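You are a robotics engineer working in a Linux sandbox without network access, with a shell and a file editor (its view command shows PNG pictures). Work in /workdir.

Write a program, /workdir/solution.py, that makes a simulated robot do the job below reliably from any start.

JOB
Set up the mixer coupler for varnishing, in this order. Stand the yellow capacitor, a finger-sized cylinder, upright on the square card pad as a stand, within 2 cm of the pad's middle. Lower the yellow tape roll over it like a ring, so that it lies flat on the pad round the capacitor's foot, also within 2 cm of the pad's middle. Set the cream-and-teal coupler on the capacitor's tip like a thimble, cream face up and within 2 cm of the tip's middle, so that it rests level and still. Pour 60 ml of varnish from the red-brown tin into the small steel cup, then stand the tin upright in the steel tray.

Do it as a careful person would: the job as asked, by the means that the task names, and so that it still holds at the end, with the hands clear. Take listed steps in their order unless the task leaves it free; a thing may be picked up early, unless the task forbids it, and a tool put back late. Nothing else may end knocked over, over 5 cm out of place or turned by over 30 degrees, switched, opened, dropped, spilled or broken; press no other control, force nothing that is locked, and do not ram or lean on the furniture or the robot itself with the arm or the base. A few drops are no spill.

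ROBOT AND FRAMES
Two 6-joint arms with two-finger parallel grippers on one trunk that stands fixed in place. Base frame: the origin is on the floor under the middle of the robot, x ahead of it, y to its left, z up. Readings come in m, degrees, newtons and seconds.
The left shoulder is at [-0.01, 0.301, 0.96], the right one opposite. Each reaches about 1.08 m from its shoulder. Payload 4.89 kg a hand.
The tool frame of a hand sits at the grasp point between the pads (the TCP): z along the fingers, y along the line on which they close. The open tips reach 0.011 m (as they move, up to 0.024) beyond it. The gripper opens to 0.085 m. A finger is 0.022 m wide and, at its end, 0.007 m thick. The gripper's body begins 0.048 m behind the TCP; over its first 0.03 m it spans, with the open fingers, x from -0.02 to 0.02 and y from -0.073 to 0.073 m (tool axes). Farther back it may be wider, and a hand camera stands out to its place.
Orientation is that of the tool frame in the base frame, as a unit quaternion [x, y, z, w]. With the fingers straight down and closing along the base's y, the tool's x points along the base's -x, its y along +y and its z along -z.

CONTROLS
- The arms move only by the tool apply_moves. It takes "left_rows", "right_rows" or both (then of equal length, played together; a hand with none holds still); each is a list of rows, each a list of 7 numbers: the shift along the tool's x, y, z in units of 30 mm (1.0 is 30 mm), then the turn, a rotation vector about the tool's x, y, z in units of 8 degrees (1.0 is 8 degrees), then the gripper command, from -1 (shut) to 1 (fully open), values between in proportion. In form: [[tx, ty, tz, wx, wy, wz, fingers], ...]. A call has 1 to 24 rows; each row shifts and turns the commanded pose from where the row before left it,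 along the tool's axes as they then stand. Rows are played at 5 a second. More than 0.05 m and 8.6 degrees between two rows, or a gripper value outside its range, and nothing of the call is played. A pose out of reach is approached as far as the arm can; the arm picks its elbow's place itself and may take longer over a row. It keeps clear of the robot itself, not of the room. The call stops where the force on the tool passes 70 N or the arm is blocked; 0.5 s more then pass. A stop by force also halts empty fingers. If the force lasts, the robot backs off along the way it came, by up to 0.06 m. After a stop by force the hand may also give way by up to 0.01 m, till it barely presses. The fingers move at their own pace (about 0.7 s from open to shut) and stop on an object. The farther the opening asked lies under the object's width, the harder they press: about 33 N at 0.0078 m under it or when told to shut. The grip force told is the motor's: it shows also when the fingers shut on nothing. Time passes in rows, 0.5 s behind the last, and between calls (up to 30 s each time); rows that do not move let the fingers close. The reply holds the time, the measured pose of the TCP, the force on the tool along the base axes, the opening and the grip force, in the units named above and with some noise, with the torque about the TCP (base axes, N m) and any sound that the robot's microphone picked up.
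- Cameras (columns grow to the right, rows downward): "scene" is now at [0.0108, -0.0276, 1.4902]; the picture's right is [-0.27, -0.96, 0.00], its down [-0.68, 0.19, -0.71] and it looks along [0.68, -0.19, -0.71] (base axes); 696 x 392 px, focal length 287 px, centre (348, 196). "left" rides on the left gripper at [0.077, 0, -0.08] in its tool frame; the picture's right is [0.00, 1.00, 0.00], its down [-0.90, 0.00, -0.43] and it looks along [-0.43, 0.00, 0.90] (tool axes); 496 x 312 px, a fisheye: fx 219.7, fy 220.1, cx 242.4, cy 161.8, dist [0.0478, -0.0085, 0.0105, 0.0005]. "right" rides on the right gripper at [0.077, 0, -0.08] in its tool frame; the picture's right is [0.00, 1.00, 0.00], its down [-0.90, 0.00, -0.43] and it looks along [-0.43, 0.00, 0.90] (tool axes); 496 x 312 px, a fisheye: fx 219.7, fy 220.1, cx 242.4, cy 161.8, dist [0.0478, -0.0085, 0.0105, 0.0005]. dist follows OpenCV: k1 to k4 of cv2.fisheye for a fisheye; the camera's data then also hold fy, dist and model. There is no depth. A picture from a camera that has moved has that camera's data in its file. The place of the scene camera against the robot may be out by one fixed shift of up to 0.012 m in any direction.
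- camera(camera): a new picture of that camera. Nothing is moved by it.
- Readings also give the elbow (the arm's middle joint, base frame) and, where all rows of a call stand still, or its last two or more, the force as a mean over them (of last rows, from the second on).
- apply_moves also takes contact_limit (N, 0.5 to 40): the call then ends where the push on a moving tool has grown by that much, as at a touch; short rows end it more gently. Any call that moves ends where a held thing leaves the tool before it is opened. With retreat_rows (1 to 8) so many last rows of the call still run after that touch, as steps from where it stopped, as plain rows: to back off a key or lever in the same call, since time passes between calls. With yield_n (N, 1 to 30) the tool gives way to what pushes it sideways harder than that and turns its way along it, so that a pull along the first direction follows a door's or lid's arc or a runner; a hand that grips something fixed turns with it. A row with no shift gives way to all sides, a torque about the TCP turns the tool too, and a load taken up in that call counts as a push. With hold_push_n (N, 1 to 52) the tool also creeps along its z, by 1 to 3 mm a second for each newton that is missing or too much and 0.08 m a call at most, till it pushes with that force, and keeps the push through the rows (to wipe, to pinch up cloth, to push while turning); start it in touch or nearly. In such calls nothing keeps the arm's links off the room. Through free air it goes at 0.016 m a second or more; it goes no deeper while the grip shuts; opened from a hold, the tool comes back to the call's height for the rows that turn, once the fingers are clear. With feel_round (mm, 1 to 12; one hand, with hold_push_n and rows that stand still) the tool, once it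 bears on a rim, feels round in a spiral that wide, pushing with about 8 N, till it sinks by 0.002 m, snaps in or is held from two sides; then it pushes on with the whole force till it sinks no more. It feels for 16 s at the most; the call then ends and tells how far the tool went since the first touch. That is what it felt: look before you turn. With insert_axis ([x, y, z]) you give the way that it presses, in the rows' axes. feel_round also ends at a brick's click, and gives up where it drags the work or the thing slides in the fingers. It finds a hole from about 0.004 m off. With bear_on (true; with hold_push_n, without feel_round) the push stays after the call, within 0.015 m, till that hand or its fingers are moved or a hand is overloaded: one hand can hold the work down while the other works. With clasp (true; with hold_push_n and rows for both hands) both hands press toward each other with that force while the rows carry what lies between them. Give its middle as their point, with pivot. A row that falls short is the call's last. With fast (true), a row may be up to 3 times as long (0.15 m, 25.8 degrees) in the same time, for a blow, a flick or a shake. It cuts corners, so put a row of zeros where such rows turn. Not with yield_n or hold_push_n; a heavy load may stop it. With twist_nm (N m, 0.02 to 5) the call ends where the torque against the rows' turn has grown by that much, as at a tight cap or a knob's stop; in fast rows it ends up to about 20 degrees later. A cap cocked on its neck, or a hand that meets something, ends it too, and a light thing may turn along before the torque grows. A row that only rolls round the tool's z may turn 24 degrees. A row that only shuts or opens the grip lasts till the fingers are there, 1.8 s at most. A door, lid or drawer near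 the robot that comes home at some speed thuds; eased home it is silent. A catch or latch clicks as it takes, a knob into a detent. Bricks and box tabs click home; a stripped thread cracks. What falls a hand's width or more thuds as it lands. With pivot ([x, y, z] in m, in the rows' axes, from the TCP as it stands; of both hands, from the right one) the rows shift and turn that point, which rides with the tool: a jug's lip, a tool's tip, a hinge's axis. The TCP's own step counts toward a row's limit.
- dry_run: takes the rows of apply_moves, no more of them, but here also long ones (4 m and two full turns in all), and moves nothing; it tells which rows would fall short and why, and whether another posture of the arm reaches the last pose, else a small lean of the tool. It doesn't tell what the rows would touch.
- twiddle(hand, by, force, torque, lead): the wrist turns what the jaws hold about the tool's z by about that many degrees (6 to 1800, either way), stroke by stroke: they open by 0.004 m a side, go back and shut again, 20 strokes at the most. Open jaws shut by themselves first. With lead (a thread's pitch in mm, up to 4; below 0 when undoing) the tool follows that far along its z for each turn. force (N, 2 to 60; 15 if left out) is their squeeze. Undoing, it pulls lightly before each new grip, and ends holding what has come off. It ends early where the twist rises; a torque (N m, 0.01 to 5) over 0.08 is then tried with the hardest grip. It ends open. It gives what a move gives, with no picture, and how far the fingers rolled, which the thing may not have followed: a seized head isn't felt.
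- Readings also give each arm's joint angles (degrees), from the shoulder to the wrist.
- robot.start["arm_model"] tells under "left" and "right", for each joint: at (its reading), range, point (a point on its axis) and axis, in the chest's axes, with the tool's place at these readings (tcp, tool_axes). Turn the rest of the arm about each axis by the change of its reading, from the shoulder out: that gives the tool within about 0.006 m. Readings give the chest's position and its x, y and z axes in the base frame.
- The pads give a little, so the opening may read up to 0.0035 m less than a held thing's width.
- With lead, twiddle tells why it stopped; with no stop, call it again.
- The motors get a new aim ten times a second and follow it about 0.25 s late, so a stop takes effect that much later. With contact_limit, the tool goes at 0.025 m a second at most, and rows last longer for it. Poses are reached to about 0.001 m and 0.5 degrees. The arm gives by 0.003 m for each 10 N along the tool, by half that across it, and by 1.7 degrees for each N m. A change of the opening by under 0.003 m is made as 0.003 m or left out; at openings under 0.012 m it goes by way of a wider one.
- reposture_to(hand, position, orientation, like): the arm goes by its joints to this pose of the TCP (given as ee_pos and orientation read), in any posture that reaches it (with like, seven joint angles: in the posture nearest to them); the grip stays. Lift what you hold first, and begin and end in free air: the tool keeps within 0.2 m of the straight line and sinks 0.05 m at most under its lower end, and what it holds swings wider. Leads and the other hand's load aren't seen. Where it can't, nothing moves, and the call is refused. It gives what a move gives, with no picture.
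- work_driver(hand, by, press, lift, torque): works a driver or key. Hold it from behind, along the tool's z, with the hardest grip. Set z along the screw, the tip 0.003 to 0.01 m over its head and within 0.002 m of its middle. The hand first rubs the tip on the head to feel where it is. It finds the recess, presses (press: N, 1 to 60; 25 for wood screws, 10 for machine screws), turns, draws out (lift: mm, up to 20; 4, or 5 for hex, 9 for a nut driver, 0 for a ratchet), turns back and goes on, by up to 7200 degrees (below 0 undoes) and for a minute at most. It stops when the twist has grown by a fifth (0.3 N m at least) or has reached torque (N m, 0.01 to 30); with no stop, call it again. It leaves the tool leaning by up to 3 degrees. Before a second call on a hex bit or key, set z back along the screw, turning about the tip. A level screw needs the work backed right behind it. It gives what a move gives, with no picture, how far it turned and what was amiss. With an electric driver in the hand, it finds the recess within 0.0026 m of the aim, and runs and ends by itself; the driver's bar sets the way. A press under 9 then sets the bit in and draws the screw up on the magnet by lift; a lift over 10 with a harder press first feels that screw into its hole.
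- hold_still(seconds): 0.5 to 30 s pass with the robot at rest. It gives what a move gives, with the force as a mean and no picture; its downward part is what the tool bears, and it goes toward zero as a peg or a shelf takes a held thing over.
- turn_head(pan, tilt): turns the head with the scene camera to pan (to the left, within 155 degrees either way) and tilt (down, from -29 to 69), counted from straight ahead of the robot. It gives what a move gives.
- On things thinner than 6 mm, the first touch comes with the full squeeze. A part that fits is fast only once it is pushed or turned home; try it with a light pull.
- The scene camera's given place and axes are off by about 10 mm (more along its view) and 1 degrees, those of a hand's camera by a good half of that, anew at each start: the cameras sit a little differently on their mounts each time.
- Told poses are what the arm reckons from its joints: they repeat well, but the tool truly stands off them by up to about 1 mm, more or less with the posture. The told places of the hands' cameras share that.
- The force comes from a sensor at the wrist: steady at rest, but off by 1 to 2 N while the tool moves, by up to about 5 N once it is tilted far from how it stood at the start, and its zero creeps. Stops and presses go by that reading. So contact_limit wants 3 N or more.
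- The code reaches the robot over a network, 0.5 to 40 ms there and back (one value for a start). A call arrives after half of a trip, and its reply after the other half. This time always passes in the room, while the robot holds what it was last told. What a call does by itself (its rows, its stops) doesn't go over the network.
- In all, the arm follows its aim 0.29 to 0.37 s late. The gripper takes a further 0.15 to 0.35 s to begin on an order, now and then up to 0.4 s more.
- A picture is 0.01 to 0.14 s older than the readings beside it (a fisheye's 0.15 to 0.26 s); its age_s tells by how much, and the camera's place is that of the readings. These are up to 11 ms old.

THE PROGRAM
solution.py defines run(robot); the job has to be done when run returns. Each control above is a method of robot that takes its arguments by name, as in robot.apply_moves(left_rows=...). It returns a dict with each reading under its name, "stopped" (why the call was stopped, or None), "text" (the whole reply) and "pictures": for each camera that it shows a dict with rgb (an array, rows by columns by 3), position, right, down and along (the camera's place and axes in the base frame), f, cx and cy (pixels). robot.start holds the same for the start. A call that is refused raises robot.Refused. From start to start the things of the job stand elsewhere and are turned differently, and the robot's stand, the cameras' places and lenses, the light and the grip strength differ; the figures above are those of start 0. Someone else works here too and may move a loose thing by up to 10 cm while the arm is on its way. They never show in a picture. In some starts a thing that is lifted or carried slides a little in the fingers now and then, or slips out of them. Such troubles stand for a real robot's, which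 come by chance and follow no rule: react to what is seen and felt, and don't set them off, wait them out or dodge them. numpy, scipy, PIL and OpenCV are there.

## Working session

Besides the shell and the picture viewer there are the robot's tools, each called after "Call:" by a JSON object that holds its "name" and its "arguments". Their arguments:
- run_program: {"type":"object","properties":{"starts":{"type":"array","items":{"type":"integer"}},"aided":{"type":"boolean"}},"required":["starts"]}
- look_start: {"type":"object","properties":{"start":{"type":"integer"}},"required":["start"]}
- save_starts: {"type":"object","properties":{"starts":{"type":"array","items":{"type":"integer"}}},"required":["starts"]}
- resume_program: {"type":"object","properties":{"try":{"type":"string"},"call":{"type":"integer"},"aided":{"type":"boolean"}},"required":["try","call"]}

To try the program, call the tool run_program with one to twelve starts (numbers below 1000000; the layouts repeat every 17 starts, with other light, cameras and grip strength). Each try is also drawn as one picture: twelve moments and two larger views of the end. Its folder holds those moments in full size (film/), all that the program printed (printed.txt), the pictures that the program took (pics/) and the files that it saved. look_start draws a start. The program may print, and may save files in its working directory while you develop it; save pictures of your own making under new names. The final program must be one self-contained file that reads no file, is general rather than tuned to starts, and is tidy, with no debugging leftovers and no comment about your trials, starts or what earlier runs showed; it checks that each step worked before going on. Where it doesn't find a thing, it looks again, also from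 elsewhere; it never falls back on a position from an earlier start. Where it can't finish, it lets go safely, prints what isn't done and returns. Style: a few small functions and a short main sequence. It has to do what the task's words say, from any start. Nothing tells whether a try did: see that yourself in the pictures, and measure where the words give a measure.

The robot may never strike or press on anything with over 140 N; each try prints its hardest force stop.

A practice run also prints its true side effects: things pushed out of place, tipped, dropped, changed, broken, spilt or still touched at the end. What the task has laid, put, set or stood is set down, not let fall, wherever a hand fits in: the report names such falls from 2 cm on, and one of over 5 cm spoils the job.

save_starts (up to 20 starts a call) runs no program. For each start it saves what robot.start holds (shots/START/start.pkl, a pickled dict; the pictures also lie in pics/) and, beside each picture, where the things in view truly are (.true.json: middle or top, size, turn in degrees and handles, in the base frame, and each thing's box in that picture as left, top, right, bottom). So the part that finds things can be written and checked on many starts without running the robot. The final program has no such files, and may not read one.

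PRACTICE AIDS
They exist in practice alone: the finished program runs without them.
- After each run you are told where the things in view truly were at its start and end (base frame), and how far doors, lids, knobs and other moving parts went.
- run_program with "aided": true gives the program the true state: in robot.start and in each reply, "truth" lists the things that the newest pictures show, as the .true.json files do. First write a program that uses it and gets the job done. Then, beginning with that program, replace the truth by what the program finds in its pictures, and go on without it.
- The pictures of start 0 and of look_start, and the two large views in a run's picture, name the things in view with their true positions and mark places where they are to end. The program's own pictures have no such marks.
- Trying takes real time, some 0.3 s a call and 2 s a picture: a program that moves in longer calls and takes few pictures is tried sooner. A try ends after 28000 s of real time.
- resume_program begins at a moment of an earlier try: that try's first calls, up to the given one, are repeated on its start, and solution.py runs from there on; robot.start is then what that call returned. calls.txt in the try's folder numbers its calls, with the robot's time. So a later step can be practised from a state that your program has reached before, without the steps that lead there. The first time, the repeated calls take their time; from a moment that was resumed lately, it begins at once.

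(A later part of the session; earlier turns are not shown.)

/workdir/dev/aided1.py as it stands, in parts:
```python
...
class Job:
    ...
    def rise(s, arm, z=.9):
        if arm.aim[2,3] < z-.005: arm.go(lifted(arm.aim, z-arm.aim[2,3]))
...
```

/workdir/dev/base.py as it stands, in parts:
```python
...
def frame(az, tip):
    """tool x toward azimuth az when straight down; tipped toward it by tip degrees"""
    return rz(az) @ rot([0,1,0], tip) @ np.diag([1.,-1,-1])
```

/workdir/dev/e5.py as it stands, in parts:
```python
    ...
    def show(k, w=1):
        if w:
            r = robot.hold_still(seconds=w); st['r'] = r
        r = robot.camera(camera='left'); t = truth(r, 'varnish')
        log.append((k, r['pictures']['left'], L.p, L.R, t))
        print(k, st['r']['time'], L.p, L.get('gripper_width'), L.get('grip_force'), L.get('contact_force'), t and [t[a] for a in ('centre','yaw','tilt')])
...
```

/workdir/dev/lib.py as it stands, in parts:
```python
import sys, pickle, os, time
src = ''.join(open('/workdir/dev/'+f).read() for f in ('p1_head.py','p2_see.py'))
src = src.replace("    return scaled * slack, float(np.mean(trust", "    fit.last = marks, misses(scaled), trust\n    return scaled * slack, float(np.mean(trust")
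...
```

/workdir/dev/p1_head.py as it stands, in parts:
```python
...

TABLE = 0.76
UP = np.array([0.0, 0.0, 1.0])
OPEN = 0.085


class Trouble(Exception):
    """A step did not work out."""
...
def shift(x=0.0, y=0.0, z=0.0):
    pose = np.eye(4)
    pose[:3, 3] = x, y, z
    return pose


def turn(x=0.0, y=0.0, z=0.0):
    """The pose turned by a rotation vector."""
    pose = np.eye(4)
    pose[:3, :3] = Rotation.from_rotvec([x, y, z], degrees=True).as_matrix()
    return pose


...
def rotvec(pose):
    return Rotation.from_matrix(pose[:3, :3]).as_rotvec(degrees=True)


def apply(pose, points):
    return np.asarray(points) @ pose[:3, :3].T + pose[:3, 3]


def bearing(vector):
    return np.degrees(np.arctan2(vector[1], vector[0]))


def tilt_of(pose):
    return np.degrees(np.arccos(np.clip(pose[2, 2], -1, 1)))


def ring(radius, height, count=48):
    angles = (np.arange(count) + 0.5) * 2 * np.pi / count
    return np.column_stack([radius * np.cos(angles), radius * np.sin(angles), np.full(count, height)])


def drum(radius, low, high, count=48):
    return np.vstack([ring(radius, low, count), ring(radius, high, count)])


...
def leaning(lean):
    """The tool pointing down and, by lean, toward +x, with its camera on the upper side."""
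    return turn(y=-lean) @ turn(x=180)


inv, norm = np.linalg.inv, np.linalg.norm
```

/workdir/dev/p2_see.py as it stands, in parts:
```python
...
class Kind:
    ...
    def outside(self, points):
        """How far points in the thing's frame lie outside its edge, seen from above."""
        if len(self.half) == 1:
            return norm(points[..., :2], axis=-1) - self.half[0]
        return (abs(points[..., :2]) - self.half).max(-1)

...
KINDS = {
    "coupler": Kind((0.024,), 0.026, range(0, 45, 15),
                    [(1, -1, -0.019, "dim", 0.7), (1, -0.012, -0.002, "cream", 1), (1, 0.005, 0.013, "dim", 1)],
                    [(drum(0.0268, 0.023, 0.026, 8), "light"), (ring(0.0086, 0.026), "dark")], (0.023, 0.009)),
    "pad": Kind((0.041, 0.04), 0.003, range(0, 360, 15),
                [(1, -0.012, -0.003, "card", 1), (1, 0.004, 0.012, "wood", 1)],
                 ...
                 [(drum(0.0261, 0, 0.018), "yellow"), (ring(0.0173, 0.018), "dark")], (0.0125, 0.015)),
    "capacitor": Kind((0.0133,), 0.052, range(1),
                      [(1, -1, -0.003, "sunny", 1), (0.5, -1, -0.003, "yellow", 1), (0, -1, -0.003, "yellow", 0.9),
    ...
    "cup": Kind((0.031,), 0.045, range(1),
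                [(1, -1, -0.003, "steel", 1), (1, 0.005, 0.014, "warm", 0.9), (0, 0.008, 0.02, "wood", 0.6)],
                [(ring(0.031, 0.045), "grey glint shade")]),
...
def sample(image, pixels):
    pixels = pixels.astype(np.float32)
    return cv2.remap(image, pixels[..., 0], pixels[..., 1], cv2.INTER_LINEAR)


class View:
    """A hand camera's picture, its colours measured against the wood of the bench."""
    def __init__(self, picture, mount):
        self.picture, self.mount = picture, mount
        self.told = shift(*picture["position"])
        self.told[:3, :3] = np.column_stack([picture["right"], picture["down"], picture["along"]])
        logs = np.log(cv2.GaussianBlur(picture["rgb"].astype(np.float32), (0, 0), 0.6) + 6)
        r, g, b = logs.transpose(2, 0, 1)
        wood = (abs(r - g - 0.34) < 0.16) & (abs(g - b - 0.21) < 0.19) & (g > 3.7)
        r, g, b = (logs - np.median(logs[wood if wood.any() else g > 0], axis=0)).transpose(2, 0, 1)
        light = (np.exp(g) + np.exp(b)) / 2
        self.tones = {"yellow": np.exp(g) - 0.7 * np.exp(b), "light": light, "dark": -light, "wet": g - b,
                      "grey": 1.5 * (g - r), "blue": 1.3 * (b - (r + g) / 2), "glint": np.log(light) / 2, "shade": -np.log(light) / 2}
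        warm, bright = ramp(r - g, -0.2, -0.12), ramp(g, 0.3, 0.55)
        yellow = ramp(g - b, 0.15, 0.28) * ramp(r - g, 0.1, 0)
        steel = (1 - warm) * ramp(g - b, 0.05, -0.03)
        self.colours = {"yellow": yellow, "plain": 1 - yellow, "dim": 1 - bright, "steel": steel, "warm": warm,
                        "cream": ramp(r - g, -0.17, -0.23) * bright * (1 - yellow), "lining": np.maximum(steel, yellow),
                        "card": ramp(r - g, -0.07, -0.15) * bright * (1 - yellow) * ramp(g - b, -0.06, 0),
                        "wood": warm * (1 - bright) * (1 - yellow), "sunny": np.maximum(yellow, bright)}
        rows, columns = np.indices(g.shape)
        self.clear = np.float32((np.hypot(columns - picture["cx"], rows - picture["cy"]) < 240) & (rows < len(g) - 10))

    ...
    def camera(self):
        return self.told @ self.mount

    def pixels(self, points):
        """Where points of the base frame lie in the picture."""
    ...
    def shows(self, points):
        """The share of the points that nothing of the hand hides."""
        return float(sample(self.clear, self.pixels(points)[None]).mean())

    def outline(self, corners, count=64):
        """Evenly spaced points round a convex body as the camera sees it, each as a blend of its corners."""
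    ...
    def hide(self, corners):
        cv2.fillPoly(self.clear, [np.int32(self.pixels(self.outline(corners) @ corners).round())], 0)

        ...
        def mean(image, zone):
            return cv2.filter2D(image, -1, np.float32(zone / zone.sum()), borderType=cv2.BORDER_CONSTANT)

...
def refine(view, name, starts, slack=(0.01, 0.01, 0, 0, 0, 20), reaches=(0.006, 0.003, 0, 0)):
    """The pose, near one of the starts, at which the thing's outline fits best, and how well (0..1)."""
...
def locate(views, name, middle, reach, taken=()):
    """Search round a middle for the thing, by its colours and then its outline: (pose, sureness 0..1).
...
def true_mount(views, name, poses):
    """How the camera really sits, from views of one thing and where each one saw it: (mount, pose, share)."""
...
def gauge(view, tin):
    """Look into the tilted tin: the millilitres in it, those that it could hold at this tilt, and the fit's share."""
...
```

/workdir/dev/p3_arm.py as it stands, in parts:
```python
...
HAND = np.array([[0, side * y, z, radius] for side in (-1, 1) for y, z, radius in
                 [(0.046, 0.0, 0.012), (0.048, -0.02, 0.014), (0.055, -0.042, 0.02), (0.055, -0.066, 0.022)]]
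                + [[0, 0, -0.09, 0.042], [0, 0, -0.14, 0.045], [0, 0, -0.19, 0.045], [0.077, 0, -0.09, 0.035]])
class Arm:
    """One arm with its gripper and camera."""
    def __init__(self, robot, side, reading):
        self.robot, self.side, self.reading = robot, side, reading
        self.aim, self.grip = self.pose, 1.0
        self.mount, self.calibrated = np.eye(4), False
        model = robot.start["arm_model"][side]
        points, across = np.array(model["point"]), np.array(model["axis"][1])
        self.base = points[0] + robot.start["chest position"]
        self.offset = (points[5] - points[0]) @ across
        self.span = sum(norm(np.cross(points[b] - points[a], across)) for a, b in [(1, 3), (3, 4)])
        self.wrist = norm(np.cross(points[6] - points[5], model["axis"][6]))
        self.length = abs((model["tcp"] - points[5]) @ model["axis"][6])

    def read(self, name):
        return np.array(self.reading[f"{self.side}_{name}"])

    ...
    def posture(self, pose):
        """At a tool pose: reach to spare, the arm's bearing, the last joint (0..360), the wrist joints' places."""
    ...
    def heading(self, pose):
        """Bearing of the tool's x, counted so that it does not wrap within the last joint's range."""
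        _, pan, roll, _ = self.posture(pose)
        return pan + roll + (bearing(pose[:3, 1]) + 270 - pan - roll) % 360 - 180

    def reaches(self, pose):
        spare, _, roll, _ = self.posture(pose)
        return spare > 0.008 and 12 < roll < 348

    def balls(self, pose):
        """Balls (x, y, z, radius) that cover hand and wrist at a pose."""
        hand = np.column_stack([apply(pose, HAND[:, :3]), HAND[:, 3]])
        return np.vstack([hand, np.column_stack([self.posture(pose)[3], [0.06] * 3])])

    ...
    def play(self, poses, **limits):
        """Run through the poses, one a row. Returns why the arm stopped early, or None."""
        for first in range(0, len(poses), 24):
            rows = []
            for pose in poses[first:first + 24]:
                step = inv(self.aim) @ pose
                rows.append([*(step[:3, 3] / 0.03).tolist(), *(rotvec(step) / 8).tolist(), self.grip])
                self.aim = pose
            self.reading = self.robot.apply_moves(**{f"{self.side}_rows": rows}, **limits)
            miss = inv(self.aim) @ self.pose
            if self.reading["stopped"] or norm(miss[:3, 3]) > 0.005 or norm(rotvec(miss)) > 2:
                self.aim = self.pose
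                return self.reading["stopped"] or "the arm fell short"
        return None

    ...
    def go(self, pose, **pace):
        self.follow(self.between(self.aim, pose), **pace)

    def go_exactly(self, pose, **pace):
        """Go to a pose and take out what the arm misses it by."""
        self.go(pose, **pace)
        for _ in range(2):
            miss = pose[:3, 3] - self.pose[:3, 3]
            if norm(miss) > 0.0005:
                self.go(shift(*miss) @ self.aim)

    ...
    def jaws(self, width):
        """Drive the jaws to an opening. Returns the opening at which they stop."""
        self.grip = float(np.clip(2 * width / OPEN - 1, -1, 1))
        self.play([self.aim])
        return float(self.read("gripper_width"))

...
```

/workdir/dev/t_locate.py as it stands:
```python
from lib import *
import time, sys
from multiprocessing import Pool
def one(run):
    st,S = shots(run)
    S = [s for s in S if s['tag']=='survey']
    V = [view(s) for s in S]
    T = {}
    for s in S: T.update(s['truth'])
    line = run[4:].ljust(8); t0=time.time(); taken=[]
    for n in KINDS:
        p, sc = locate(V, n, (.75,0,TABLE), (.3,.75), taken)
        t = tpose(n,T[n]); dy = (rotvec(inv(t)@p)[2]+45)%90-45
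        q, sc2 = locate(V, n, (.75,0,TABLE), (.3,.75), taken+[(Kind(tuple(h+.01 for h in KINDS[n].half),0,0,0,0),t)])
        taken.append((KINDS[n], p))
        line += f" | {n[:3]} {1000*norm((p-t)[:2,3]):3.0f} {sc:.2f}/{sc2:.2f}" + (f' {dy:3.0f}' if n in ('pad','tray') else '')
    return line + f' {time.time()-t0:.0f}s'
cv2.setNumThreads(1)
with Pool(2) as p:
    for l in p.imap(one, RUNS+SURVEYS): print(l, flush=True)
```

```bash
cd /workdir/dev; python - <<'E'
s=open('p2_see.py').read()
s=s.replace('''[(1, -1, -0.003, "steel", 1), (1, 0.005, 0.014, "warm", 0.9), (0, 0.008, 0.02, "wood", 0.6)]''','''[(1, -1, -0.003, "lining", 1), (1, -0.009, -0.002, "cool", 0.8), (1, 0.005, 0.014, "warm", 0.9),
                 (0, 0.008, 0.02, "wood", 0.6)]''')
s=s.replace('"lining": np.maximum(steel, yellow)','"lining": np.maximum(1 - warm, yellow), "cool": 1 - warm')
open('p2_see.py','w').write(s)

s=open('p3_arm.py').read()
s=s.replace('''        self.mount, self.calibrated = np.eye(4), False
''','''        self.mount, self.calibrated = np.eye(4), False
        self.held = self.seat = self.source = None  # the thing's name, its pose in the tool frame, where it was gripped
''')
s=s.replace('''            rows = []
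            for pose in poses[first:first + 24]:
                step = inv(self.aim) @ pose
                rows.append([*(step[:3, 3] / 0.03).tolist(), *(rotvec(step) / 8).tolist(), self.grip])
                self.aim = pose
            self.reading = self.robot.apply_moves(**{f"{self.side}_rows": rows}, **limits)
''','''            part = [self.aim, *poses[first:first + 24]]
            steps = [inv(a) @ b for a, b in zip(part, part[1:])]
            rows = [[*(step[:3, 3] / 0.03).tolist(), *(rotvec(step) / 8).tolist(), self.grip] for step in steps]
            self.reading, self.aim = self.robot.apply_moves(**{f"{self.side}_rows": rows}, **limits), part[-1]
''')
a=s.index('    def go_exactly'); 
s=s[:a]+'''    def rise(self):
        if self.aim[2, 3] < CARRY - 0.005:
            self.go(shift(z=CARRY - self.aim[2, 3]) @ self.aim, step=0.03)

    def feel(self, place, step=0.005):
        """Shift the tool to a place, but stop at a touch. Returns how much of the way was left."""
        way = place - self.pose[:3, 3]
        parts = np.linspace(0, 1, int(norm(way) / step) + 2)[1:]
        touched = self.play([shift(*part * way) @ self.aim for part in parts], contact_limit=4)
        if self.held and self.empty:
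            raise Trouble(f"the {self.held} slipped out")
        return norm(place - self.pose[:3, 3]) if touched else 0.0

    def jaws(self, width):
        """Drive the jaws to an opening. Returns the opening at which they stop."""
        self.grip = 2 * width / OPEN - 1
        self.play([self.aim])
        return float(self.read("gripper_width"))

    @property
    def empty(self):
        return self.read("gripper_width") < 1.4 * KINDS[self.held].half[0]

    def wait(self, seconds):
        self.reading = self.robot.hold_still(seconds=seconds)

    def look(self):
        """Take a picture, and note how far a held thing has slid."""
        view = View(self.robot.camera(camera=self.side)["pictures"][self.side], self.mount)
        if self.held:
            starts = [shift(z=-sag) @ self.pose @ self.seat for sag in (0, 0.004, 0.008)]
            pose, share = refine(view, self.held, starts, (0.003, 0.001, 0.003, 0, 0, 0), (0.003, 0.0015, 0))
            if share > 0.5:
                self.seat = inv(self.pose) @ pose
        return view

    def masked(self, view):
        """The view with the fingers and what they hold left out."""
        opening = self.read("gripper_width")
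        tip = 0.024 - 0.15 * opening
        finger = [(opening / 2, tip), (opening / 2 + 0.009, tip), (0.4 * opening, -0.06), (0.05 + 0.3 * opening, -0.06)]
        for side in (-1, 1):
            view.hide(apply(self.pose, [[x, side * y, z] for x in (-0.014, 0.014) for y, z in finger]))
        if self.held:
            kind = KINDS[self.held]
            view.hide(apply(self.pose @ self.seat, drum(kind.half[0] + 0.003, 0, kind.height)))
        return view
'''
open('p3_arm.py','w').write(s)
s=open('p1_head.py').read()
s=s.replace('''TABLE = 0.76
UP = np.array([0.0, 0.0, 1.0])
OPEN = 0.085
''','''TABLE = 0.76
CARRY = TABLE + 0.15  # the tool's height on its way from one place to the next
OPEN = 0.085
DOSE = 60
UP = np.array([0.0, 0.0, 1.0])
''')
open('p1_head.py','w').write(s)
E
cat > p4_job.py <<'E'


# ---------------------------------------------------------------- routes
# A route lists poses of a thing, counted from its target's foot in a frame whose x points the way the hand comes.

def route(stops, end=np.eye(4)):
    return [shift(-back, 0, up) @ end for back, up in stops]


def lip_over_cup(tilt):
    """The tin at a tilt, with its lip just over the cup and its wall and foot clear of the cup's rim."""
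    cos, sin = np.cos(np.radians(tilt)), np.sin(np.radians(max(tilt, 1)))
    height = KINDS["cup"].height + min((0.009 + 0.02 * cos) / sin, 0.014 + KINDS["tin"].height * cos)
    return shift(-0.012, 0, height) @ turn(y=tilt) @ shift(-0.042, 0, -KINDS["tin"].height)


def pick_route(name):
    """Down round the thing; the tin's rim is wider than the jaws open, so they come at its wall from behind."""
    if name == "tin":
        return route([(0.08, 0.11), (0.032, 0.07), (0.032, 0), (0, 0)])
    return route([(0.04, 0.12), (0, 0.07), (0, 0.035), (0, 0)])


def seat_in_hand(name, lean):
    """The pose that a well gripped thing has in the tool frame."""
    height, depth = KINDS[name].hold
    return shift(z=depth) @ inv(leaning(lean)) @ shift(z=-height)


GOALS = {  # thing: what it goes on, and the route there
    "capacitor": ("pad", route([(0.09, 0.1), (0.04, 0.085), (0, 0.02), (0, 0)], shift(z=0.003))),
    "tape": ("capacitor", route([(0.09, 0.11), (0.04, 0.085), (0, 0.066), (0, 0)])),
    "coupler": ("capacitor", route([(0.09, 0.06), (0.04, 0.035), (0, 0.018), (0, 0)], shift(z=0.052))),
    "tin": ("tray", route([(0.19, 0.105), (0.08, 0.105), (0, 0.105), (0, 0.05), (0, 0)], shift(z=0.003))),
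}
POUR_ROUTE = route([(0.15, 0.05), (0.07, 0.05), (0, 0.03), (0, 0)], lip_over_cup(0))
POUR_TILTS = [lip_over_cup(tilt) for tilt in (25, 45, 60, 75)]


# ---------------------------------------------------------------- the bench

class Bench:
    """Where the things are, and how a hand can get to them."""

    def __init__(self):
        self.places = {}

    def foot(self, name):
        return self.places[name][:3, 3]

    def others(self, name, near=None):
        """(kind, pose) of the things that stand in the way: not this one, nor those stacked at a place."""
        return [(KINDS[other], pose) for other, pose in self.places.items()
                if other not in (name, "pad") and (near is None or norm((pose[:3, 3] - near)[:2]) > 0.02)]

    def lose(self, name):
        del self.places[name]
        raise Trouble(f"the {name} is not where it was")

    def sight(self, view, name):
        """Take a thing's place anew from a view. Returns how far it has moved: inf if it is gone, nan if hidden."""
        kind, old = KINDS[name], self.places[name]
        corners = kind.parts(old)[0][0]
        if view.shows(view.outline(corners) @ corners) < 0.45:
            return np.nan
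        pose, share = refine(view, name, [old])
        if share < 0.8:
            found, sureness = locate([view], name, old[:3, 3], (0.12, 0.12), self.others(name, old[:3, 3]))
            if sureness > share:
                pose, share = found, sureness
        if share < 0.45:
            return np.inf
        self.places[name] = pose
        return norm((pose - old)[:3, 3])

    def sits(self, name):
        """Whether the thing has been seen at its goal."""
        base, stops = GOALS[name]
        if name not in self.places or base not in self.places:
            return False
        off = self.foot(name) - self.foot(base) - stops[-1][:3, 3]
        return norm(off[:2]) < (0.03 if name == "tin" else 0.012) and abs(off[2]) < 0.001

    def tool(self, target, azimuth, stop, seat):
        return shift(*self.foot(target)) @ turn(z=azimuth) @ stop @ inv(seat)

    def cost(self, arm, poses, obstacles, load=()):
        """How awkward it is for an arm to take the poses: for closeness to things, to the clutter and to its limits."""
        if not all(arm.reaches(pose) for pose in poses):
            return np.inf
        balls = np.vstack([arm.balls(pose, load) for pose in poses])
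        gap = 1.0
        for kind, place in obstacles:
            middles = apply(inv(place), balls[:, :3])
            away = np.hypot(np.maximum(kind.outside(middles), 0), np.maximum(middles[:, 2] - kind.height, 0))
            gap = min(gap, (away - balls[:, 3]).min())
        spare = min(arm.posture(pose)[0] for pose in poses)
        depth = (balls[:, 0] + balls[:, 3])[balls[:, 2] - balls[:, 3] < TABLE + 0.17].max(initial=0)
        swing = abs(arm.heading(poses[0]) - arm.heading(arm.aim))
        return 300 * max(0, 0.025 - gap) + 30 * max(0, 0.05 - spare) + 20 * max(0, depth - 0.93) + swing / 360

    def plan(self, arm, name, target, stops, seat):
        """The best side from which to take a route: (cost, azimuth)."""
        kind, azimuths, load = KINDS[name], np.arange(0, 360, 10), []
        if name != target:
            load = [[*apply(seat, kind.height / 2 * UP), np.hypot(kind.half[0], kind.height / 2)]]
        elif name == "coupler":
            azimuths = bearing(self.places[name][:3, 0]) + np.arange(0, 360, 45)
        obstacles = self.others(name, self.foot(target))
        return min((self.cost(arm, [self.tool(target, azimuth, stop, seat) for stop in stops], obstacles, load), azimuth)
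                   for azimuth in azimuths)


# ---------------------------------------------------------------- the job

class Job:
    def __init__(self, robot):
        self.arms = [Arm(robot, side, robot.start) for side in ("left", "right")]
        self.bench = Bench()
        self.keep, self.poured = None, False  # the millilitres that are to stay in the tin; whether the rest is out

    def park(self, arm):
        pose = shift(0.48, 0.55 * np.sign(arm.base[1]), 1.1) @ turn(z=180) @ leaning(0)
        if norm((pose - arm.aim)[:3, 3]) > 0.02:
            arm.rise()
            arm.go(pose)

    def use(self, arm):
        self.park(self.arms[arm is self.arms[0]])
        arm.rise()

    def survey(self):
        """Sweep the bench with both hands' cameras till the place of every thing is known."""
        views = []
        for height, roll, least in ((1.08, 180, 0.5), (1.02, 150, 0.42), (1.12, 210, 0.38)):
            if len(self.bench.places) == len(KINDS):
                return
            self.put_back()
            for arm in self.arms:
                self.use(arm)
                for x, y in ((0.62, 0), (0.73, 0.15), (0.64, 0.3), (0.74, 0.45), (0.62, 0.6)):
                    pose = shift(x, y * np.sign(arm.base[1]), height) @ turn(z=roll) @ leaning(0)
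                    if arm.reaches(pose):
                        arm.go(pose)
                        views.append(arm.masked(arm.look()))
            for name in [name for name in KINDS if name not in self.bench.places]:
                pose, sureness = locate(views, name, (0.78, 0, TABLE), (0.26, 0.75), self.bench.others(name))
                if sureness > least:
                    self.bench.places[name] = pose
        if len(self.bench.places) < len(KINDS):
            raise Trouble("not found: " + ", ".join(KINDS.keys() - self.bench.places.keys()))

    def calibrate(self, arm, name):
        """Look at a thing from several sides to learn how the hand's camera really sits."""
        views, poses = [], []
        for least, roll, x, y, away in ((0, 180, 0, 0, 0.17), (0, 290, 0, 0, 0.17), (0, 290, 0, 0, 0.08),
                                        (0, 180, -0.05, 0.05, 0.08), (30, 180, 0, 0, 0.12), (0, 180, 0.03, -0.04, 0.08),
                                        (0, 70, 0, 0, 0.08), (0, 70, -0.04, 0, 0.14), (30, 70, 0, 0, 0.13)):
            top = self.bench.foot(name) + KINDS[name].height * UP
            for lean in range(least, 50, 15):
                pose = shift(*top) @ turn(z=bearing(top - arm.base)) @ leaning(lean) @ turn(z=-roll) @ shift(x, y, -away)
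                pose[2, 3] = max(pose[2, 3], TABLE + 0.13)
                if arm.reaches(pose):
                    arm.go(pose)
                    view = arm.masked(arm.look())
                    moved = self.bench.sight(view, name)
                    if 0.03 < moved < np.inf:
                        raise Trouble(f"the {name} has been moved")
                    if moved < np.inf:
                        views.append(view)
                        poses.append(self.bench.places[name])
                    break
        if len(views) < 5:
            self.bench.lose(name)
        mount, pose, share = true_mount(views, name, poses)
        if share < 0.6:
            raise Trouble(f"the views of the {name} disagree")
        arm.mount, arm.calibrated, self.bench.places[name] = mount, True, pose

    def close_in(self, arm, name, target, stops, beyond=()):
        """Take a route, looking at its target at each stop; where that has moved, back out and start again."""
        for attempt in range(4):
            cost, azimuth = self.bench.plan(arm, name, target, [*stops, *beyond], arm.seat)
            if cost == np.inf:
                self.put_back()
                raise Trouble(f"the {target} is out of the {arm.side} arm's reach")
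            arm.rise()
            arm.go(self.bench.tool(target, azimuth, stops[0], arm.seat), step=0.03, twist=6)
            moved = self.bench.sight(arm.masked(arm.look()), target)
            if not moved < np.inf:
                self.bench.lose(target)
            passed = []
            while not moved > 0.01 and len(passed) < len(stops) - 1:
                passed.append(arm.aim)
                touched = arm.feel(self.bench.tool(target, azimuth, stops[len(passed)], arm.seat)[:3, 3]) > 0.003
                moved = self.bench.sight(arm.masked(arm.look()), target)
                moved = np.inf if touched else np.nan if moved == np.inf and attempt > 1 else moved
            if not moved > 0.01:
                return azimuth
            for pose in passed[::-1]:
                arm.go(pose, step=0.02)
        raise Trouble(f"the {arm.side} hand did not get to the {target}")

    def take(self, name):
        """Have a thing in the hand that is best placed for all that is still to be done with it."""
        for arm in self.arms:
            if arm.held == name:
                return arm
        self.put_back()
        legs = [(name, pick_route(name)), GOALS[name]]
        if name == "tin" and not self.poured:
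            legs.append(("cup", POUR_ROUTE + POUR_TILTS))

        def cost(choice):
            arm, lean = choice
            costs = [min(self.bench.plan(arm, name, *leg, seat_in_hand(name, lean))[0], 100 * (1 + (leg is legs[0])))
                     for leg in legs]
            return sum(costs) + lean / 30 + (not arm.calibrated)

        arm, lean = min(((arm, lean) for arm in self.arms for lean in ((45,) if name == "tin" else (25, 40))), key=cost)
        self.use(arm)
        if not arm.calibrated:
            self.calibrate(arm, name)
        self.pick(arm, name, lean)
        return arm

    def pick(self, arm, name, lean):
        arm.seat = seat_in_hand(name, lean)
        self.close_in(arm, name, name, pick_route(name))
        width = arm.jaws(0)
        if abs(width - 2 * KINDS[name].half[0]) > 0.006:
            self.release(arm, name)
            raise Trouble(f"the jaws missed the {name}")
        if name == "tin":
            self.find_flats(arm)
        arm.held, arm.source = name, arm.aim
        arm.rise()

    def find_flats(self, arm):
        """The tin's wall has twelve flats and sits fast only on these: grip it where it is narrowest."""
        def width(angle):
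            arm.jaws(OPEN)
            arm.go(tin @ turn(z=angle) @ inv(arm.seat), twist=4)
            return arm.jaws(0)

        tin, angles = arm.aim @ arm.seat, np.array([0, -10, 10])
        widths = np.array([arm.read("gripper_width"), *map(width, angles[1:])])
        width(np.angle(-widths @ np.exp(12j * np.radians(angles)), deg=True) / 12)

    def release(self, arm, name):
        """Open the jaws and leave the thing by the way that they came."""
        arm.jaws(OPEN)
        arm.held, thing = None, arm.aim @ arm.seat
        for stop in pick_route(name)[-2::-1]:
            arm.go(thing @ stop @ inv(arm.seat), step=0.015)

    def put_back(self):
        """Set a held thing down where it was taken from."""
        for arm in self.arms:
            if arm.held:
                arm.rise()
                arm.go(shift(z=CARRY - arm.source[2, 3]) @ arm.source, step=0.03, twist=6)
                arm.feel(arm.source[:3, 3] - 0.005 * UP)
                self.release(arm, arm.held)

    def put(self, name):
        """Set a thing down on its goal by touch, and see that it stays there."""
        arm = self.take(name)
        base, stops = GOALS[name]
        azimuth = self.close_in(arm, name, base, stops[:-1], stops[-1:])
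        if base in GOALS and not self.bench.sits(base):
            raise Trouble(f"the {base} has left its place")
        goal = self.bench.tool(base, azimuth, stops[-1], arm.seat)[:3, 3]
        arm.feel(np.append(goal[:2], arm.pose[2, 3]))
        if not 0 < arm.feel(goal - 0.008 * UP, step=0.004) < 0.018:
            raise Trouble(f"the {name} did not come to rest at the right height")
        self.release(arm, name)
        self.bench.places[name] = shift(*self.bench.foot(base)) @ turn(z=azimuth) @ stops[-1]
        self.check(arm, name)

    def check(self, arm, name):
        view = arm.masked(arm.look())
        if name == "tin":
            inside = view.pixels(apply(self.bench.places[name], ring(0.02, 0.03)))
            there = sample(view.colours["yellow"], inside[None]).mean() > 0.5
        else:
            there = self.bench.sight(view, name) < np.inf
        if not there:
            self.bench.lose(name)
        if name != "coupler":
            self.bench.sight(view, GOALS[name][0])
        if not self.bench.sits(name):
            raise Trouble(f"the {name} is off its place")

    def pour(self):
        """Tilt the tin over the cup bit by bit, gauging what is left in it, till the dose is out."""
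        def tilt_to(goal):
            for angle in np.linspace(tilt, goal, int(abs(goal - tilt) / 8) + 2)[1:]:
                arm.go(cup @ lip_over_cup(angle) @ inv(arm.seat), step=0.01, twist=1.5 if goal > tilt else 4)
            return goal

        arm = self.take("tin")
        azimuth = self.close_in(arm, "tin", "cup", POUR_ROUTE, POUR_TILTS)
        cup, tilt, step = shift(*self.bench.foot("cup")) @ turn(z=azimuth), 0, 32
        try:
            while not self.poured:
                if tilt + step > 80:
                    raise Trouble("the tin gives no more")
                tilt = tilt_to(tilt + step)
                arm.wait(2)
                left, room = self.measure(arm, cup)
                if self.keep is None and room - left < 20:
                    self.keep = left - DOSE
                wanted = left + 12 if self.keep is None else max(left - 15, self.keep)
                step = np.clip((room - wanted) / 5, 0.3, 3)
                self.poured = self.keep is not None and left < self.keep + 1.5
        finally:
            tilt_to(0)

    def measure(self, arm, cup):
        """The millilitres in the tilted tin and those that it could hold, while the cup still stands under it."""
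        for _ in range(3):
            view = arm.look()
            left, room, share = gauge(view, arm.pose @ arm.seat)
            moved = self.bench.sight(arm.masked(view), "cup")
            if norm(self.bench.foot("cup") - cup[:3, 3]) > 0.01:
                break
            if share > 0.4 and moved < np.inf:
                return left, room
        raise Trouble("the varnish or the cup is not seen as expected")

    def recover(self):
        """After a trouble: note a thing that has slipped out, and get the hands up."""
        for arm in self.arms:
            arm.wait(1)
            if arm.held and arm.empty:
                del self.bench.places[arm.held]
                arm.held = None
                arm.jaws(OPEN)
            arm.rise()

    def open_steps(self):
        stack = [name for name in ("capacitor", "tape", "coupler") if not self.bench.sits(name)]
        return stack + ["varnish"] * (not self.poured) + ["tin"] * (not self.bench.sits("tin"))

    def finish(self):
        self.put_back()
        for arm in self.arms:
            self.park(arm)


def run(robot):
    job = Job(robot)
    for attempt in range(10):
        try:
            if attempt:
                job.recover()
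            job.survey()
            for step in job.open_steps():
                job.pour() if step == "varnish" else job.put(step)
            break
        except (Trouble, robot.Refused) as trouble:
            print("Trouble:", trouble)
    job.finish()
    print("Not done: " + ", ".join(job.open_steps()) if job.open_steps() else "Done.")
E
python - <<'E'
s=open('/workdir/dev/p3_arm.py').read()
s=s.replace('''    def balls(self, pose):
        """Balls (x, y, z, radius) that cover hand and wrist at a pose."""
        hand = np.column_stack([apply(pose, HAND[:, :3]), HAND[:, 3]])
''','''    def balls(self, pose, load):
        """Balls (x, y, z, radius) that cover hand, load and wrist at a pose."""
        hand = np.array([*HAND, *load])
        hand[:, :3] = apply(pose, hand[:, :3])
''')
open('/workdir/dev/p3_arm.py','w').write(s)
E
cat > rec.py <<'E'


# ---- development wrapper: records every call and reply, and compares with the truth where it is given
import pickle as _pickle, traceback as _tb, sys as _sys, contextlib as _ctx
_job_run = run
_KEYS = {'capacitor':'fan capacitor','tape':'tape roll','coupler':'mixer coupler','pad':'card pad','tin':'varnish tin','cup':'oil cup','tray':'parts tray'}
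_S = dict(truth={}, time=0, job=None)
def _tag():
    f, names = _sys._getframe(2), []
    while f:
        if isinstance(f.f_locals.get('self'), Job):
            _S['job'] = f.f_locals['self']
            names.append(f.f_code.co_name + ''.join(':'+f.f_locals[k] for k in ('target','name') if isinstance(f.f_locals.get(k), str))[:22])
        f = f.f_back
    return '<'.join(names[:2])
class _Rec:
    def __init__(s, robot):
        s.robot, s.start, s.Refused, s.log = robot, robot.start, robot.Refused, [('start', {}, robot.start, '')]
    def __getattr__(s, name):
        def call(**kw):
            r = getattr(s.robot, name)(**kw); tag = _tag(); _S['tag'] = tag
            if _S['job']:
                r['dev'] = dict(places={k: v.copy() for k, v in _S['job'].bench.places.items()}, arms={a.side: (a.mount, a.held, a.seat) for a in _S['job'].arms})
            s.log.append((name, kw, r, tag)); _S['time'] = r.get('time', _S['time']); _S['n'] = len(s.log)-1
            for t in r.get('truth', []):
                for n, k in _KEYS.items():
                    if k in t['name']:
                        o = _S['truth'].get(n); _S['truth'][n] = t
                        if o and norm(np.subtract(o['centre'], t['centre'])) > .004 and n not in [a.held for a in _S['job'].arms] and 'check' not in tag:
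                            _p('** MOVED', n, np.round(np.subtract(t['centre'], o['centre'])*1000), 'tilt', t['tilt'])
            if r.get('stopped') and 'contact_limit' not in kw or 'left the tool' in str(r.get('stopped')): _p('** STOP', r['stopped'])
            return r
        return call
def _p(*a): print(f"{_S.get('n',0):3d} {_S['time']:5.0f}", *a)
def _err(name, pose):
    t = _S['truth'].get(name)
    if not t: return ''
    return 'err %s tilt %d' % (np.round((apply(pose, KINDS[name].height/2*UP) - t['centre'])*1000).astype(int).tolist(), t['tilt'])
def _wrap(owner, name, show):
    f = owner[name] if isinstance(owner, dict) else getattr(owner, name)
    def g(*a, **k):
        r = f(*a, **k); show(r, *a); return r
    owner.__setitem__(name, g) if isinstance(owner, dict) else setattr(owner, name, g)
def _refined(r, view, name, starts, *rest):
    who = _sys._getframe(2).f_code.co_name
    if who == 'sight': _S['share'] = r[1]
    if who == 'look': _S['hand'] = f'hand {r[1]:.2f} {_err(name, r[0])}'
_wrap(globals(), 'refine', _refined)
_wrap(globals(), 'locate', lambda r, views, name, *a: (len(views) > 1 or r[1] > _S['share']) and _p('locate', name, len(views), round(r[1],2), _err(name, r[0])))
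_wrap(globals(), 'true_mount', lambda r, views, name, *a: _p('mount', len(views), np.round(r[0][:3,3]*1000,1), np.round(rotvec(r[0]),1), round(r[2],2), _err(name, r[1])))
_wrap(globals(), 'gauge', lambda r, view, tin: _p('gauge %.1f room %.1f share %.2f tilt %.1f keep %s' % (*r, tilt_of(tin), _S['job'].keep)))
_wrap(Bench, 'sight', lambda r, b, view, name: _p('sight', _S['tag'][:30], name, 'moved %.1f share %.2f' % (r*1000, _S.pop('share', 0)), _err(name, b.places[name]), _S.pop('hand', '')))
_wrap(Bench, 'plan', lambda r, b, arm, name, target, *a: _sys._getframe(2).f_code.co_name == 'close_in' and _p('plan', arm.side, name, target, np.round(r, 1)))
_wrap(Arm, 'feel', lambda r, *a: r and _p('touch, left %.1f' % (r*1000)))
_wrap(Arm, 'jaws', lambda r, arm, w: w == 0 and _p('width %.1f' % (r*1000)))
def run(robot):
    rec = _Rec(robot)
    try:
        with open('out.txt', 'w') as f, _ctx.redirect_stdout(f):
            _job_run(rec)
    except Exception:
        _tb.print_exc(file=_sys.stdout)
    finally:
        _pickle.dump(rec.log, open('log.pkl', 'wb'))
        print(''.join(l for l in open('out.txt') if l[:1] in 'TDN' or '**' in l), end='')
E
cat > build.sh <<'E'
cd /workdir/dev; cat p1_head.py p2_see.py p3_arm.py p4_job.py $@ > ../solution.py; python -m py_compile ../solution.py; wc -l ../solution.py
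E
sh build.sh rec.py
sed -i 's/(.75,0,TABLE), (.3,.75)/(.78,0,TABLE), (.26,.75)/g' t_locate.py; OMP_NUM_THREADS=1 OPENBLAS_NUM_THREADS=1 python t_locate.py | sed -e 's/| cou.*| tra/tra/' 
```

```text
938 ../solution.py
start0   tra   4 0.90/0.18  -0 | tap   5 0.71/0.15 | cap   5 0.82/0.26 | tin   7 0.87/0.26 | cup   6 0.65/0.38 32s
start1   tra   4 0.92/0.22   1 | tap   6 0.50/0.13 | cap   5 0.68/0.25 | tin   3 0.86/0.22 | cup   6 0.67/0.31 34s
start2   tra  12 0.58/0.19  -0 | tap   6 0.54/0.13 | cap   3 0.74/0.25 | tin  11 0.65/0.24 | cup  10 0.71/0.28 33s
start3   tra   4 0.70/0.22   0 | tap   3 0.85/0.17 | cap   4 0.78/0.26 | tin   2 0.94/0.20 | cup   4 0.93/0.38 34s
start4   tra  18 0.49/0.16   1 | tap   7 0.74/0.15 | cap   7 0.83/0.22 | tin  11 0.65/0.23 | cup  11 0.85/0.33 29s
start5   tra   6 0.43/0.17  -0 | tap   6 0.67/0.14 | cap   6 0.66/0.23 | tin   5 0.77/0.18 | cup   8 0.66/0.36 31s
start6   tra   8 0.81/0.19   0 | tap   9 0.94/0.15 | cap   7 0.92/0.20 | tin   7 0.76/0.21 | cup   8 0.73/0.25 31s
start12  tra   7 0.82/0.21  -0 | tap   4 0.44/0.14 | cap   4 0.86/0.24 | tin   3 0.74/0.22 | cup   3 0.81/0.40 30s
start17  tra  10 0.68/0.28  -1 | tap   4 0.69/0.15 | cap   3 0.72/0.23 | tin   9 0.78/0.23 | cup   3 0.78/0.29 31s
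start18  tra   7 0.91/0.18  -0 | tap   6 0.68/0.14 | cap   8 0.77/0.24 | tin   6 0.88/0.21 | cup   9 0.64/0.33 30s
start19  tra   7 0.91/0.20   0 | tap   9 0.43/0.16 | cap   9 0.61/0.23 | tin   7 0.68/0.23 | cup   6 0.80/0.25 30s
start20  tra   8 0.69/0.20   0 | tap   7 0.80/0.14 | cap   7 0.88/0.27 | tin   5 0.90/0.24 | cup   6 0.83/0.42 29s
start21  tra   2 0.43/0.22   0 | tap   8 0.66/0.15 | cap  11 0.66/0.36 | tin   3 0.78/0.23 | cup   1 0.77/0.39 29s
start22  tra   2 0.45/0.15   0 | tap   2 0.88/0.15 | cap   5 0.83/0.27 | tin   2 0.60/0.27 | cup   7 0.57/0.41 31s
start23  tra  11 0.61/0.17  -1 | tap   8 0.69/0.16 | cap  10 0.75/0.21 | tin  11 0.38/0.22 | cup   4 0.68/0.25 30s
start24  tra  11 0.89/0.19  -0 | tap   6 0.75/0.14 | cap   6 0.83/0.24 | tin  10 0.70/0.23 | cup   5 0.79/0.46 31s
start25  tra   8 0.89/0.25   1 | tap   6 0.60/0.15 | cap   5 0.71/0.30 | tin   5 0.91/0.19 | cup   5 0.85/0.35 32s
start26  tra   6 0.77/0.22  -0 | tap  11 0.76/0.18 | cap  15 0.88/0.63 | tin   3 0.88/0.22 | cup   4 0.71/0.34 30s
start27  tra   7 0.45/0.17  -1 | tap   3 0.80/0.13 | cap   2 0.87/0.26 | tin   3 0.57/0.28 | cup   2 0.69/0.41 30s
start28  tra   7 0.79/0.18  -1 | tap   3 0.70/0.14 | cap   4 0.77/0.22 | tin  10 0.74/0.24 | cup   9 0.86/0.42 29s
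```

Call:
{"name": "run_program", "arguments": {"starts": [0,1], "aided": true}}

```text
start 0: the program ran to its end; ended at 308 s after 195 calls; force stops 0; side effects: none; picture: runs/011_start0/film.png
truly, at the start (base frame, m): 2.25 microfarad fan capacitor middle [0.61, -0.41, 0.786], turned 39.0 degrees; corrugated card pad middle [0.776, -0.351, 0.761], turned 131.0 degrees; insulating tape roll middle [0.746, -0.56, 0.769], turned -71.0 degrees; mixer coupler middle [0.863, -0.516, 0.773], turned 132.0 degrees; varnish tin middle [0.781, -0.103, 0.792], turned -75.0 degrees; steel oil cup middle [0.63, -0.288, 0.783], turned 37.0 degrees; steel parts tray middle [0.746, 0.281, 0.777], turned -66.0 degrees
truly, at the end (base frame, m): 2.25 microfarad fan capacitor middle [0.775, -0.35, 0.789], turned 39.0 degrees; corrugated card pad middle [0.776, -0.351, 0.761], turned 131.0 degrees; insulating tape roll middle [0.775, -0.348, 0.772], turned -74.0 degrees; mixer coupler middle [0.775, -0.35, 0.828], turned 131.0 degrees; varnish tin middle [0.746, 0.282, 0.796], turned -74.0 degrees; steel oil cup middle [0.63, -0.288, 0.783], turned 37.0 degrees; steel parts tray middle [0.746, 0.281, 0.777], turned -66.0 degrees
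truly, parts that move: stator shaft slides from 0 (shut) to 10 (open) mm: 0 at the start, 0 to 0 on the way, 0 at the end; blue motor shaft turns from 0 (shut) to 360 (open) degrees: -0 at the start, -0 to -0 on the way, -0 at the end
Done.

start 1: the program ran to its end; ended at 671 s after 399 calls; force stops 0; side effects: none; picture: runs/011_start1/film.png
truly, at the start (base frame, m): 2.25 microfarad fan capacitor middle [0.666, -0.109, 0.786], turned 156.0 degrees; corrugated card pad middle [0.781, 0.142, 0.761], turned -168.0 degrees; insulating tape roll middle [0.744, -0.299, 0.769], turned 97.0 degrees; mixer coupler middle [0.745, -0.045, 0.773], turned 6.0 degrees; varnish tin middle [0.731, 0.275, 0.792], turned -3.0 degrees; steel oil cup middle [0.92, 0.176, 0.783], turned 178.0 degrees; steel parts tray middle [0.804, 0.495, 0.777], turned -2.0 degrees
truly, at the end (base frame, m): 2.25 microfarad fan capacitor middle [0.78, 0.143, 0.789], turned 156.0 degrees; corrugated card pad middle [0.781, 0.142, 0.761], turned -168.0 degrees; insulating tape roll middle [0.779, 0.143, 0.772], turned 97.0 degrees; mixer coupler middle [0.78, 0.143, 0.828], turned 3.0 degrees; varnish tin middle [0.734, 0.284, 0.792], turned 1.0 degrees; steel oil cup middle [0.92, 0.176, 0.783], turned 178.0 degrees; steel parts tray middle [0.804, 0.495, 0.777], turned -2.0 degrees
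truly, parts that move: stator shaft slides from 0 (shut) to 10 (open) mm: 0 at the start, 0 to 0 on the way, 0 at the end
Trouble: the cup is out of the left arm's reach
Trouble: the cup is out of the left arm's reach
Trouble: the cup is out of the left arm's reach
Trouble: the cup is out of the left arm's reach
Trouble: the cup is out of the left arm's reach
Trouble: the cup is out of the left arm's reach
Trouble: the cup is out of the left arm's reach
Trouble: the cup is out of the left arm's reach
Trouble: the cup is out of the left arm's reach
Trouble: the cup is out of the left arm's reach
Not done: varnish, tin
```

```bash
cd /workdir/runs; cut -c1-150 011_start0/out.txt
```

```text
 22    26 locate coupler 10 0.9 err [-5, 3, 0] tilt 0
 22    26 locate pad 10 0.92 err [-7, 4, 0] tilt 0
 22    26 locate tray 10 0.92 err [1, 0, 0] tilt 0
 22    26 locate tape 10 0.73 err [-4, 2, 0] tilt 0
 22    26 locate capacitor 10 0.74 err [-5, 2, 0] tilt 0
 22    26 locate tin 10 0.82 err [-5, 3, 0] tilt 0
 22    26 locate cup 10 0.7 err [-5, 2, -1] tilt 0
 24    42 sight calibrate:capacitor<take:capac capacitor moved 2.0 share 0.95 err [-5, 4, 0] tilt 0 
 26    47 locate capacitor 1 0.76 err [-1, -5, 0] tilt 0
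 26    47 sight calibrate:capacitor<take:capac capacitor moved 9.9 share 0.30 err [-1, -5, 0] tilt 0 
 28    48 sight calibrate:capacitor<take:capac capacitor moved 0.6 share 0.94 err [-2, -5, 0] tilt 0 
 30    54 locate capacitor 1 0.85 err [-5, 3, 0] tilt 0
 30    54 sight calibrate:capacitor<take:capac capacitor moved 8.4 share 0.20 err [-5, 3, 0] tilt 0 
 32    56 sight calibrate:capacitor<take:capac capacitor moved 1.7 share 0.73 err [-7, 3, 0] tilt 0 
 34    58 sight calibrate:capacitor<take:capac capacitor moved 2.0 share 0.94 err [-5, 3, 0] tilt 0 
 36    63 sight calibrate:capacitor<take:capac capacitor moved 8.7 share 1.00 err [4, 4, 0] tilt 0 
 38    64 sight calibrate:capacitor<take:capac capacitor moved 0.2 share 0.78 err [4, 4, 0] tilt 0 
 40    66 sight calibrate:capacitor<take:capac capacitor moved 1.2 share 1.00 err [4, 3, 0] tilt 0 
 40    66 mount 9 [-1.8  4.2  3.3] [ 0.1 -0.4  0.2] 0.94 err [0, 0, 0] tilt 0
 40    66 plan right capacitor capacitor [ 0. 70.]
 42    68 sight close_in:capacitor:capacitor<p capacitor moved 0.1 share 1.00 err [0, 0, 0] tilt 0 
 44    72 sight close_in:capacitor:capacitor<p capacitor moved 0.7 share 0.91 err [0, 0, 0] tilt 0 
 46    74 sight close_in:capacitor:capacitor<p capacitor moved 0.2 share 1.00 err [0, 0, 0] tilt 0 
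 48    76 sight close_in:capacitor:capacitor<p capacitor moved 0.3 share 1.00 err [0, 0, 0] tilt 0 
 49    78 width 26.8
 50    80 plan right capacitor pad [ 0. 70.]
 52    82 sight close_in:pad:capacitor<put:cap pad moved 6.7 share 1.00 err [-1, 1, 0] tilt 0 hand 1.00 err [0, 0, -2] tilt 0
 54    85 sight close_in:pad:capacitor<put:cap pad moved 0.6 share 1.00 err [-1, 1, 0] tilt 0 hand 0.98 err [0, 0, -1] tilt 0
 56    89 sight close_in:pad:capacitor<put:cap pad moved 0.1 share 1.00 err [-1, 1, 0] tilt 0 hand 0.97 err [-1, 0, -1] tilt 0
 58    92 touch, left 6.5
 63    99 sight check:capacitor<put:capacitor capacitor moved 0.5 share 1.00 err [0, 1, 0] tilt 0 
 63    99 sight check:capacitor<put:capacitor pad moved 0.4 share 1.00 err [-1, 1, 0] tilt 0 
 63    99 plan right tape tape [ 0. 70.]
 65   102 sight close_in:tape:tape<pick:tape tape moved 3.9 share 1.00 err [-1, 1, 0] tilt 0 
 67   105 sight close_in:tape:tape<pick:tape tape moved 0.9 share 1.00 err [0, 1, 0] tilt 0 
 69   108 sight close_in:tape:tape<pick:tape tape moved 0.4 share 1.00 err [0, 0, 0] tilt 0 
 71   110 sight close_in:tape:tape<pick:tape tape moved 0.3 share 1.00 err [0, 0, 0] tilt 0 
 72   112 width 51.2
 73   114 plan right tape capacitor [ 0. 70.]
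 75   116 sight close_in:capacitor:tape<put:ta capacitor moved 0.6 share 0.79 err [0, 1, 0] tilt 0 hand 0.99 err [0, 0, 0] tilt 0
 77   120 sight close_in:capacitor:tape<put:ta capacitor moved 0.3 share 1.00 err [0, 1, 0] tilt 0 hand 0.98 err [0, 0, 0] tilt 0
 79   122 sight close_in:capacitor:tape<put:ta capacitor moved nan share 0.00 err [0, 1, 0] tilt 0 hand 0.96 err [-1, -1, 0] tilt 0
 81   128 touch, left 8.1
 86   134 sight check:tape<put:tape tape moved 1.0 share 0.98 err [0, 0, 0] tilt 0 
 86   134 sight check:tape<put:tape capacitor moved 0.7 share 1.00 err [0, 0, 0] tilt 0 
 86   134 plan right coupler coupler [ 0.  59.8]
 88   137 sight close_in:coupler:coupler<pick: coupler moved 5.1 share 1.00 err [-1, 0, 0] tilt 0 
 90   140 sight close_in:coupler:coupler<pick: coupler moved 0.7 share 1.00 err [0, 0, 0] tilt 0 
 92   142 sight close_in:coupler:coupler<pick: coupler moved 0.0 share 1.00 err [0, 0, 0] tilt 0 
 94   145 sight close_in:coupler:coupler<pick: coupler moved 0.2 share 1.00 err [0, 0, 0] tilt 0 
 95   147 width 49.2
 96   149 plan right coupler capacitor [ 0. 60.]
 98   151 sight close_in:capacitor:coupler<put capacitor moved 0.9 share 0.64 err [0, 1, 0] tilt 0 hand 0.88 err [0, 0, 0] tilt 0
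100   154 sight close_in:capacitor:coupler<put capacitor moved 1.0 share 1.00 err [0, 0, 0] tilt 0 hand 0.88 err [0, 0, 0] tilt 0
102   157 sight close_in:capacitor:coupler<put capacitor moved nan share 0.00 err [0, 0, 0] tilt 0 hand 0.88 err [0, -1, 1] tilt 0
104   160 touch, left 8.1
109   166 sight check:coupler<put:coupler coupler moved 0.9 share 1.00 err [0, 1, 0] tilt 0 
109   166 plan right tin tin [ 0. 60.]
111   170 sight close_in:tin:tin<pick:tin tin moved 5.0 share 0.94 err [0, 1, 0] tilt 0 
113   173 sight close_in:tin:tin<pick:tin tin moved 0.9 share 0.64 err [0, 0, 0] tilt 0 
115   177 sight close_in:tin:tin<pick:tin tin moved 0.2 share 1.00 err [0, 0, 0] tilt 0 
117   179 sight close_in:tin:tin<pick:tin tin moved nan share 0.00 err [0, 0, 0] tilt 0 
118   181 width 82.8
121   185 width 84.0
124   191 width 80.0
127   195 width 80.0
128   197 plan right tin cup [ 0. 70.]
130   202 sight close_in:cup:tin<pour cup moved 4.7 share 0.73 err [-1, 1, -1] tilt 0 hand 0.83 err [0, 0, -1] tilt 0
132   206 sight close_in:cup:tin<pour cup moved 0.4 share 1.00 err [0, 1, -1] tilt 0 hand 0.85 err [0, -1, -1] tilt 0
134   210 sight close_in:cup:tin<pour cup moved nan share 0.00 err [0, 1, -1] tilt 0 hand 0.86 err [0, 0, -1] tilt 0
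136   212 sight close_in:cup:tin<pour cup moved nan share 0.00 err [0, 1, -1] tilt 0 hand 0.86 err [1, -1, -1] tilt 0
143   225 gauge 145.9 room 187.8 share 0.63 tilt 32.3 keep None
143   225 sight measure<pour cup moved 0.2 share 0.79 err [0, 1, -1] tilt 0 hand 0.81 err [0, 0, -1] tilt 32
146   229 gauge 147.7 room 176.9 share 0.62 tilt 35.0 keep None
146   229 sight measure<pour cup moved 0.4 share 0.91 err [0, 1, -1] tilt 0 hand 0.81 err [0, -1, -1] tilt 35
149   234 gauge 148.0 room 154.7 share 0.58 tilt 38.4 keep None
149   234 sight measure<pour cup moved 0.5 share 0.74 err [0, 0, -1] tilt 0 hand 0.83 err [0, -1, -1] tilt 38
152   238 gauge 144.7 room 143.0 share 0.63 tilt 41.1 keep 88.02322936496878
152   238 sight measure<pour cup moved 0.5 share 0.70 err [0, 1, -1] tilt 0 hand 0.86 err [1, -1, -2] tilt 41
155   242 gauge 133.1 room 128.0 share 0.64 tilt 43.7 keep 88.02322936496878
155   242 sight measure<pour cup moved 0.3 share 0.77 err [0, 0, -1] tilt 0 hand 0.88 err [0, -1, -2] tilt 44
158   246 gauge 122.2 room 118.6 share 0.65 tilt 45.7 keep 88.02322936496878
158   246 sight measure<pour cup moved 0.1 share 0.83 err [0, 0, -1] tilt 0 hand 0.88 err [0, -1, -1] tilt 46
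161   250 gauge 111.0 room 107.5 share 0.67 tilt 47.9 keep 88.02322936496878
161   250 sight measure<pour cup moved 0.2 share 0.86 err [0, 0, -1] tilt 0 hand 0.86 err [0, -1, -2] tilt 48
164   254 gauge 99.1 room 96.2 share 0.68 tilt 50.5 keep 88.02322936496878
164   254 sight measure<pour cup moved 0.1 share 0.72 err [0, 0, -1] tilt 0 hand 0.84 err [0, -2, -1] tilt 50
167   257 gauge 91.0 room 88.6 share 0.68 tilt 51.9 keep 88.02322936496878
167   257 sight measure<pour cup moved 0.2 share 0.78 err [0, 0, -1] tilt 0 hand 0.88 err [0, -2, -1] tilt 52
170   261 gauge 87.9 room 87.7 share 0.67 tilt 52.5 keep 88.02322936496878
170   261 sight measure<pour cup moved 0.2 share 0.76 err [0, 1, -1] tilt 0 hand 0.82 err [0, -2, -2] tilt 52
177   270 plan right tin tray [ 0. 70.]
180   277 sight close_in:tray:tin<put:tin tray moved 2.1 share 1.00 err [-1, 0, 0] tilt 0 hand 0.89 err [0, 0, -1] tilt 0
182   282 sight close_in:tray:tin<put:tin tray moved 0.6 share 1.00 err [-1, 0, 0] tilt 0 hand 0.67 err [0, -1, -1] tilt 3
183   286 touch, left 1.1
184   286 sight close_in:tray:tin<put:tin tray moved nan share 0.00 err [-1, 0, 0] tilt 0 hand 0.93 err [-1, -1, -2] tilt 3
186   289 sight close_in:tray:tin<put:tin tray moved nan share 0.00 err [-1, 0, 0] tilt 0 hand 0.75 err [-1, 0, -3] tilt 3
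188   294 touch, left 7.2
193   301 sight check:tin<put:tin tray moved 0.7 share 0.98 err [-1, 0, 0] tilt 0 
Done.
```

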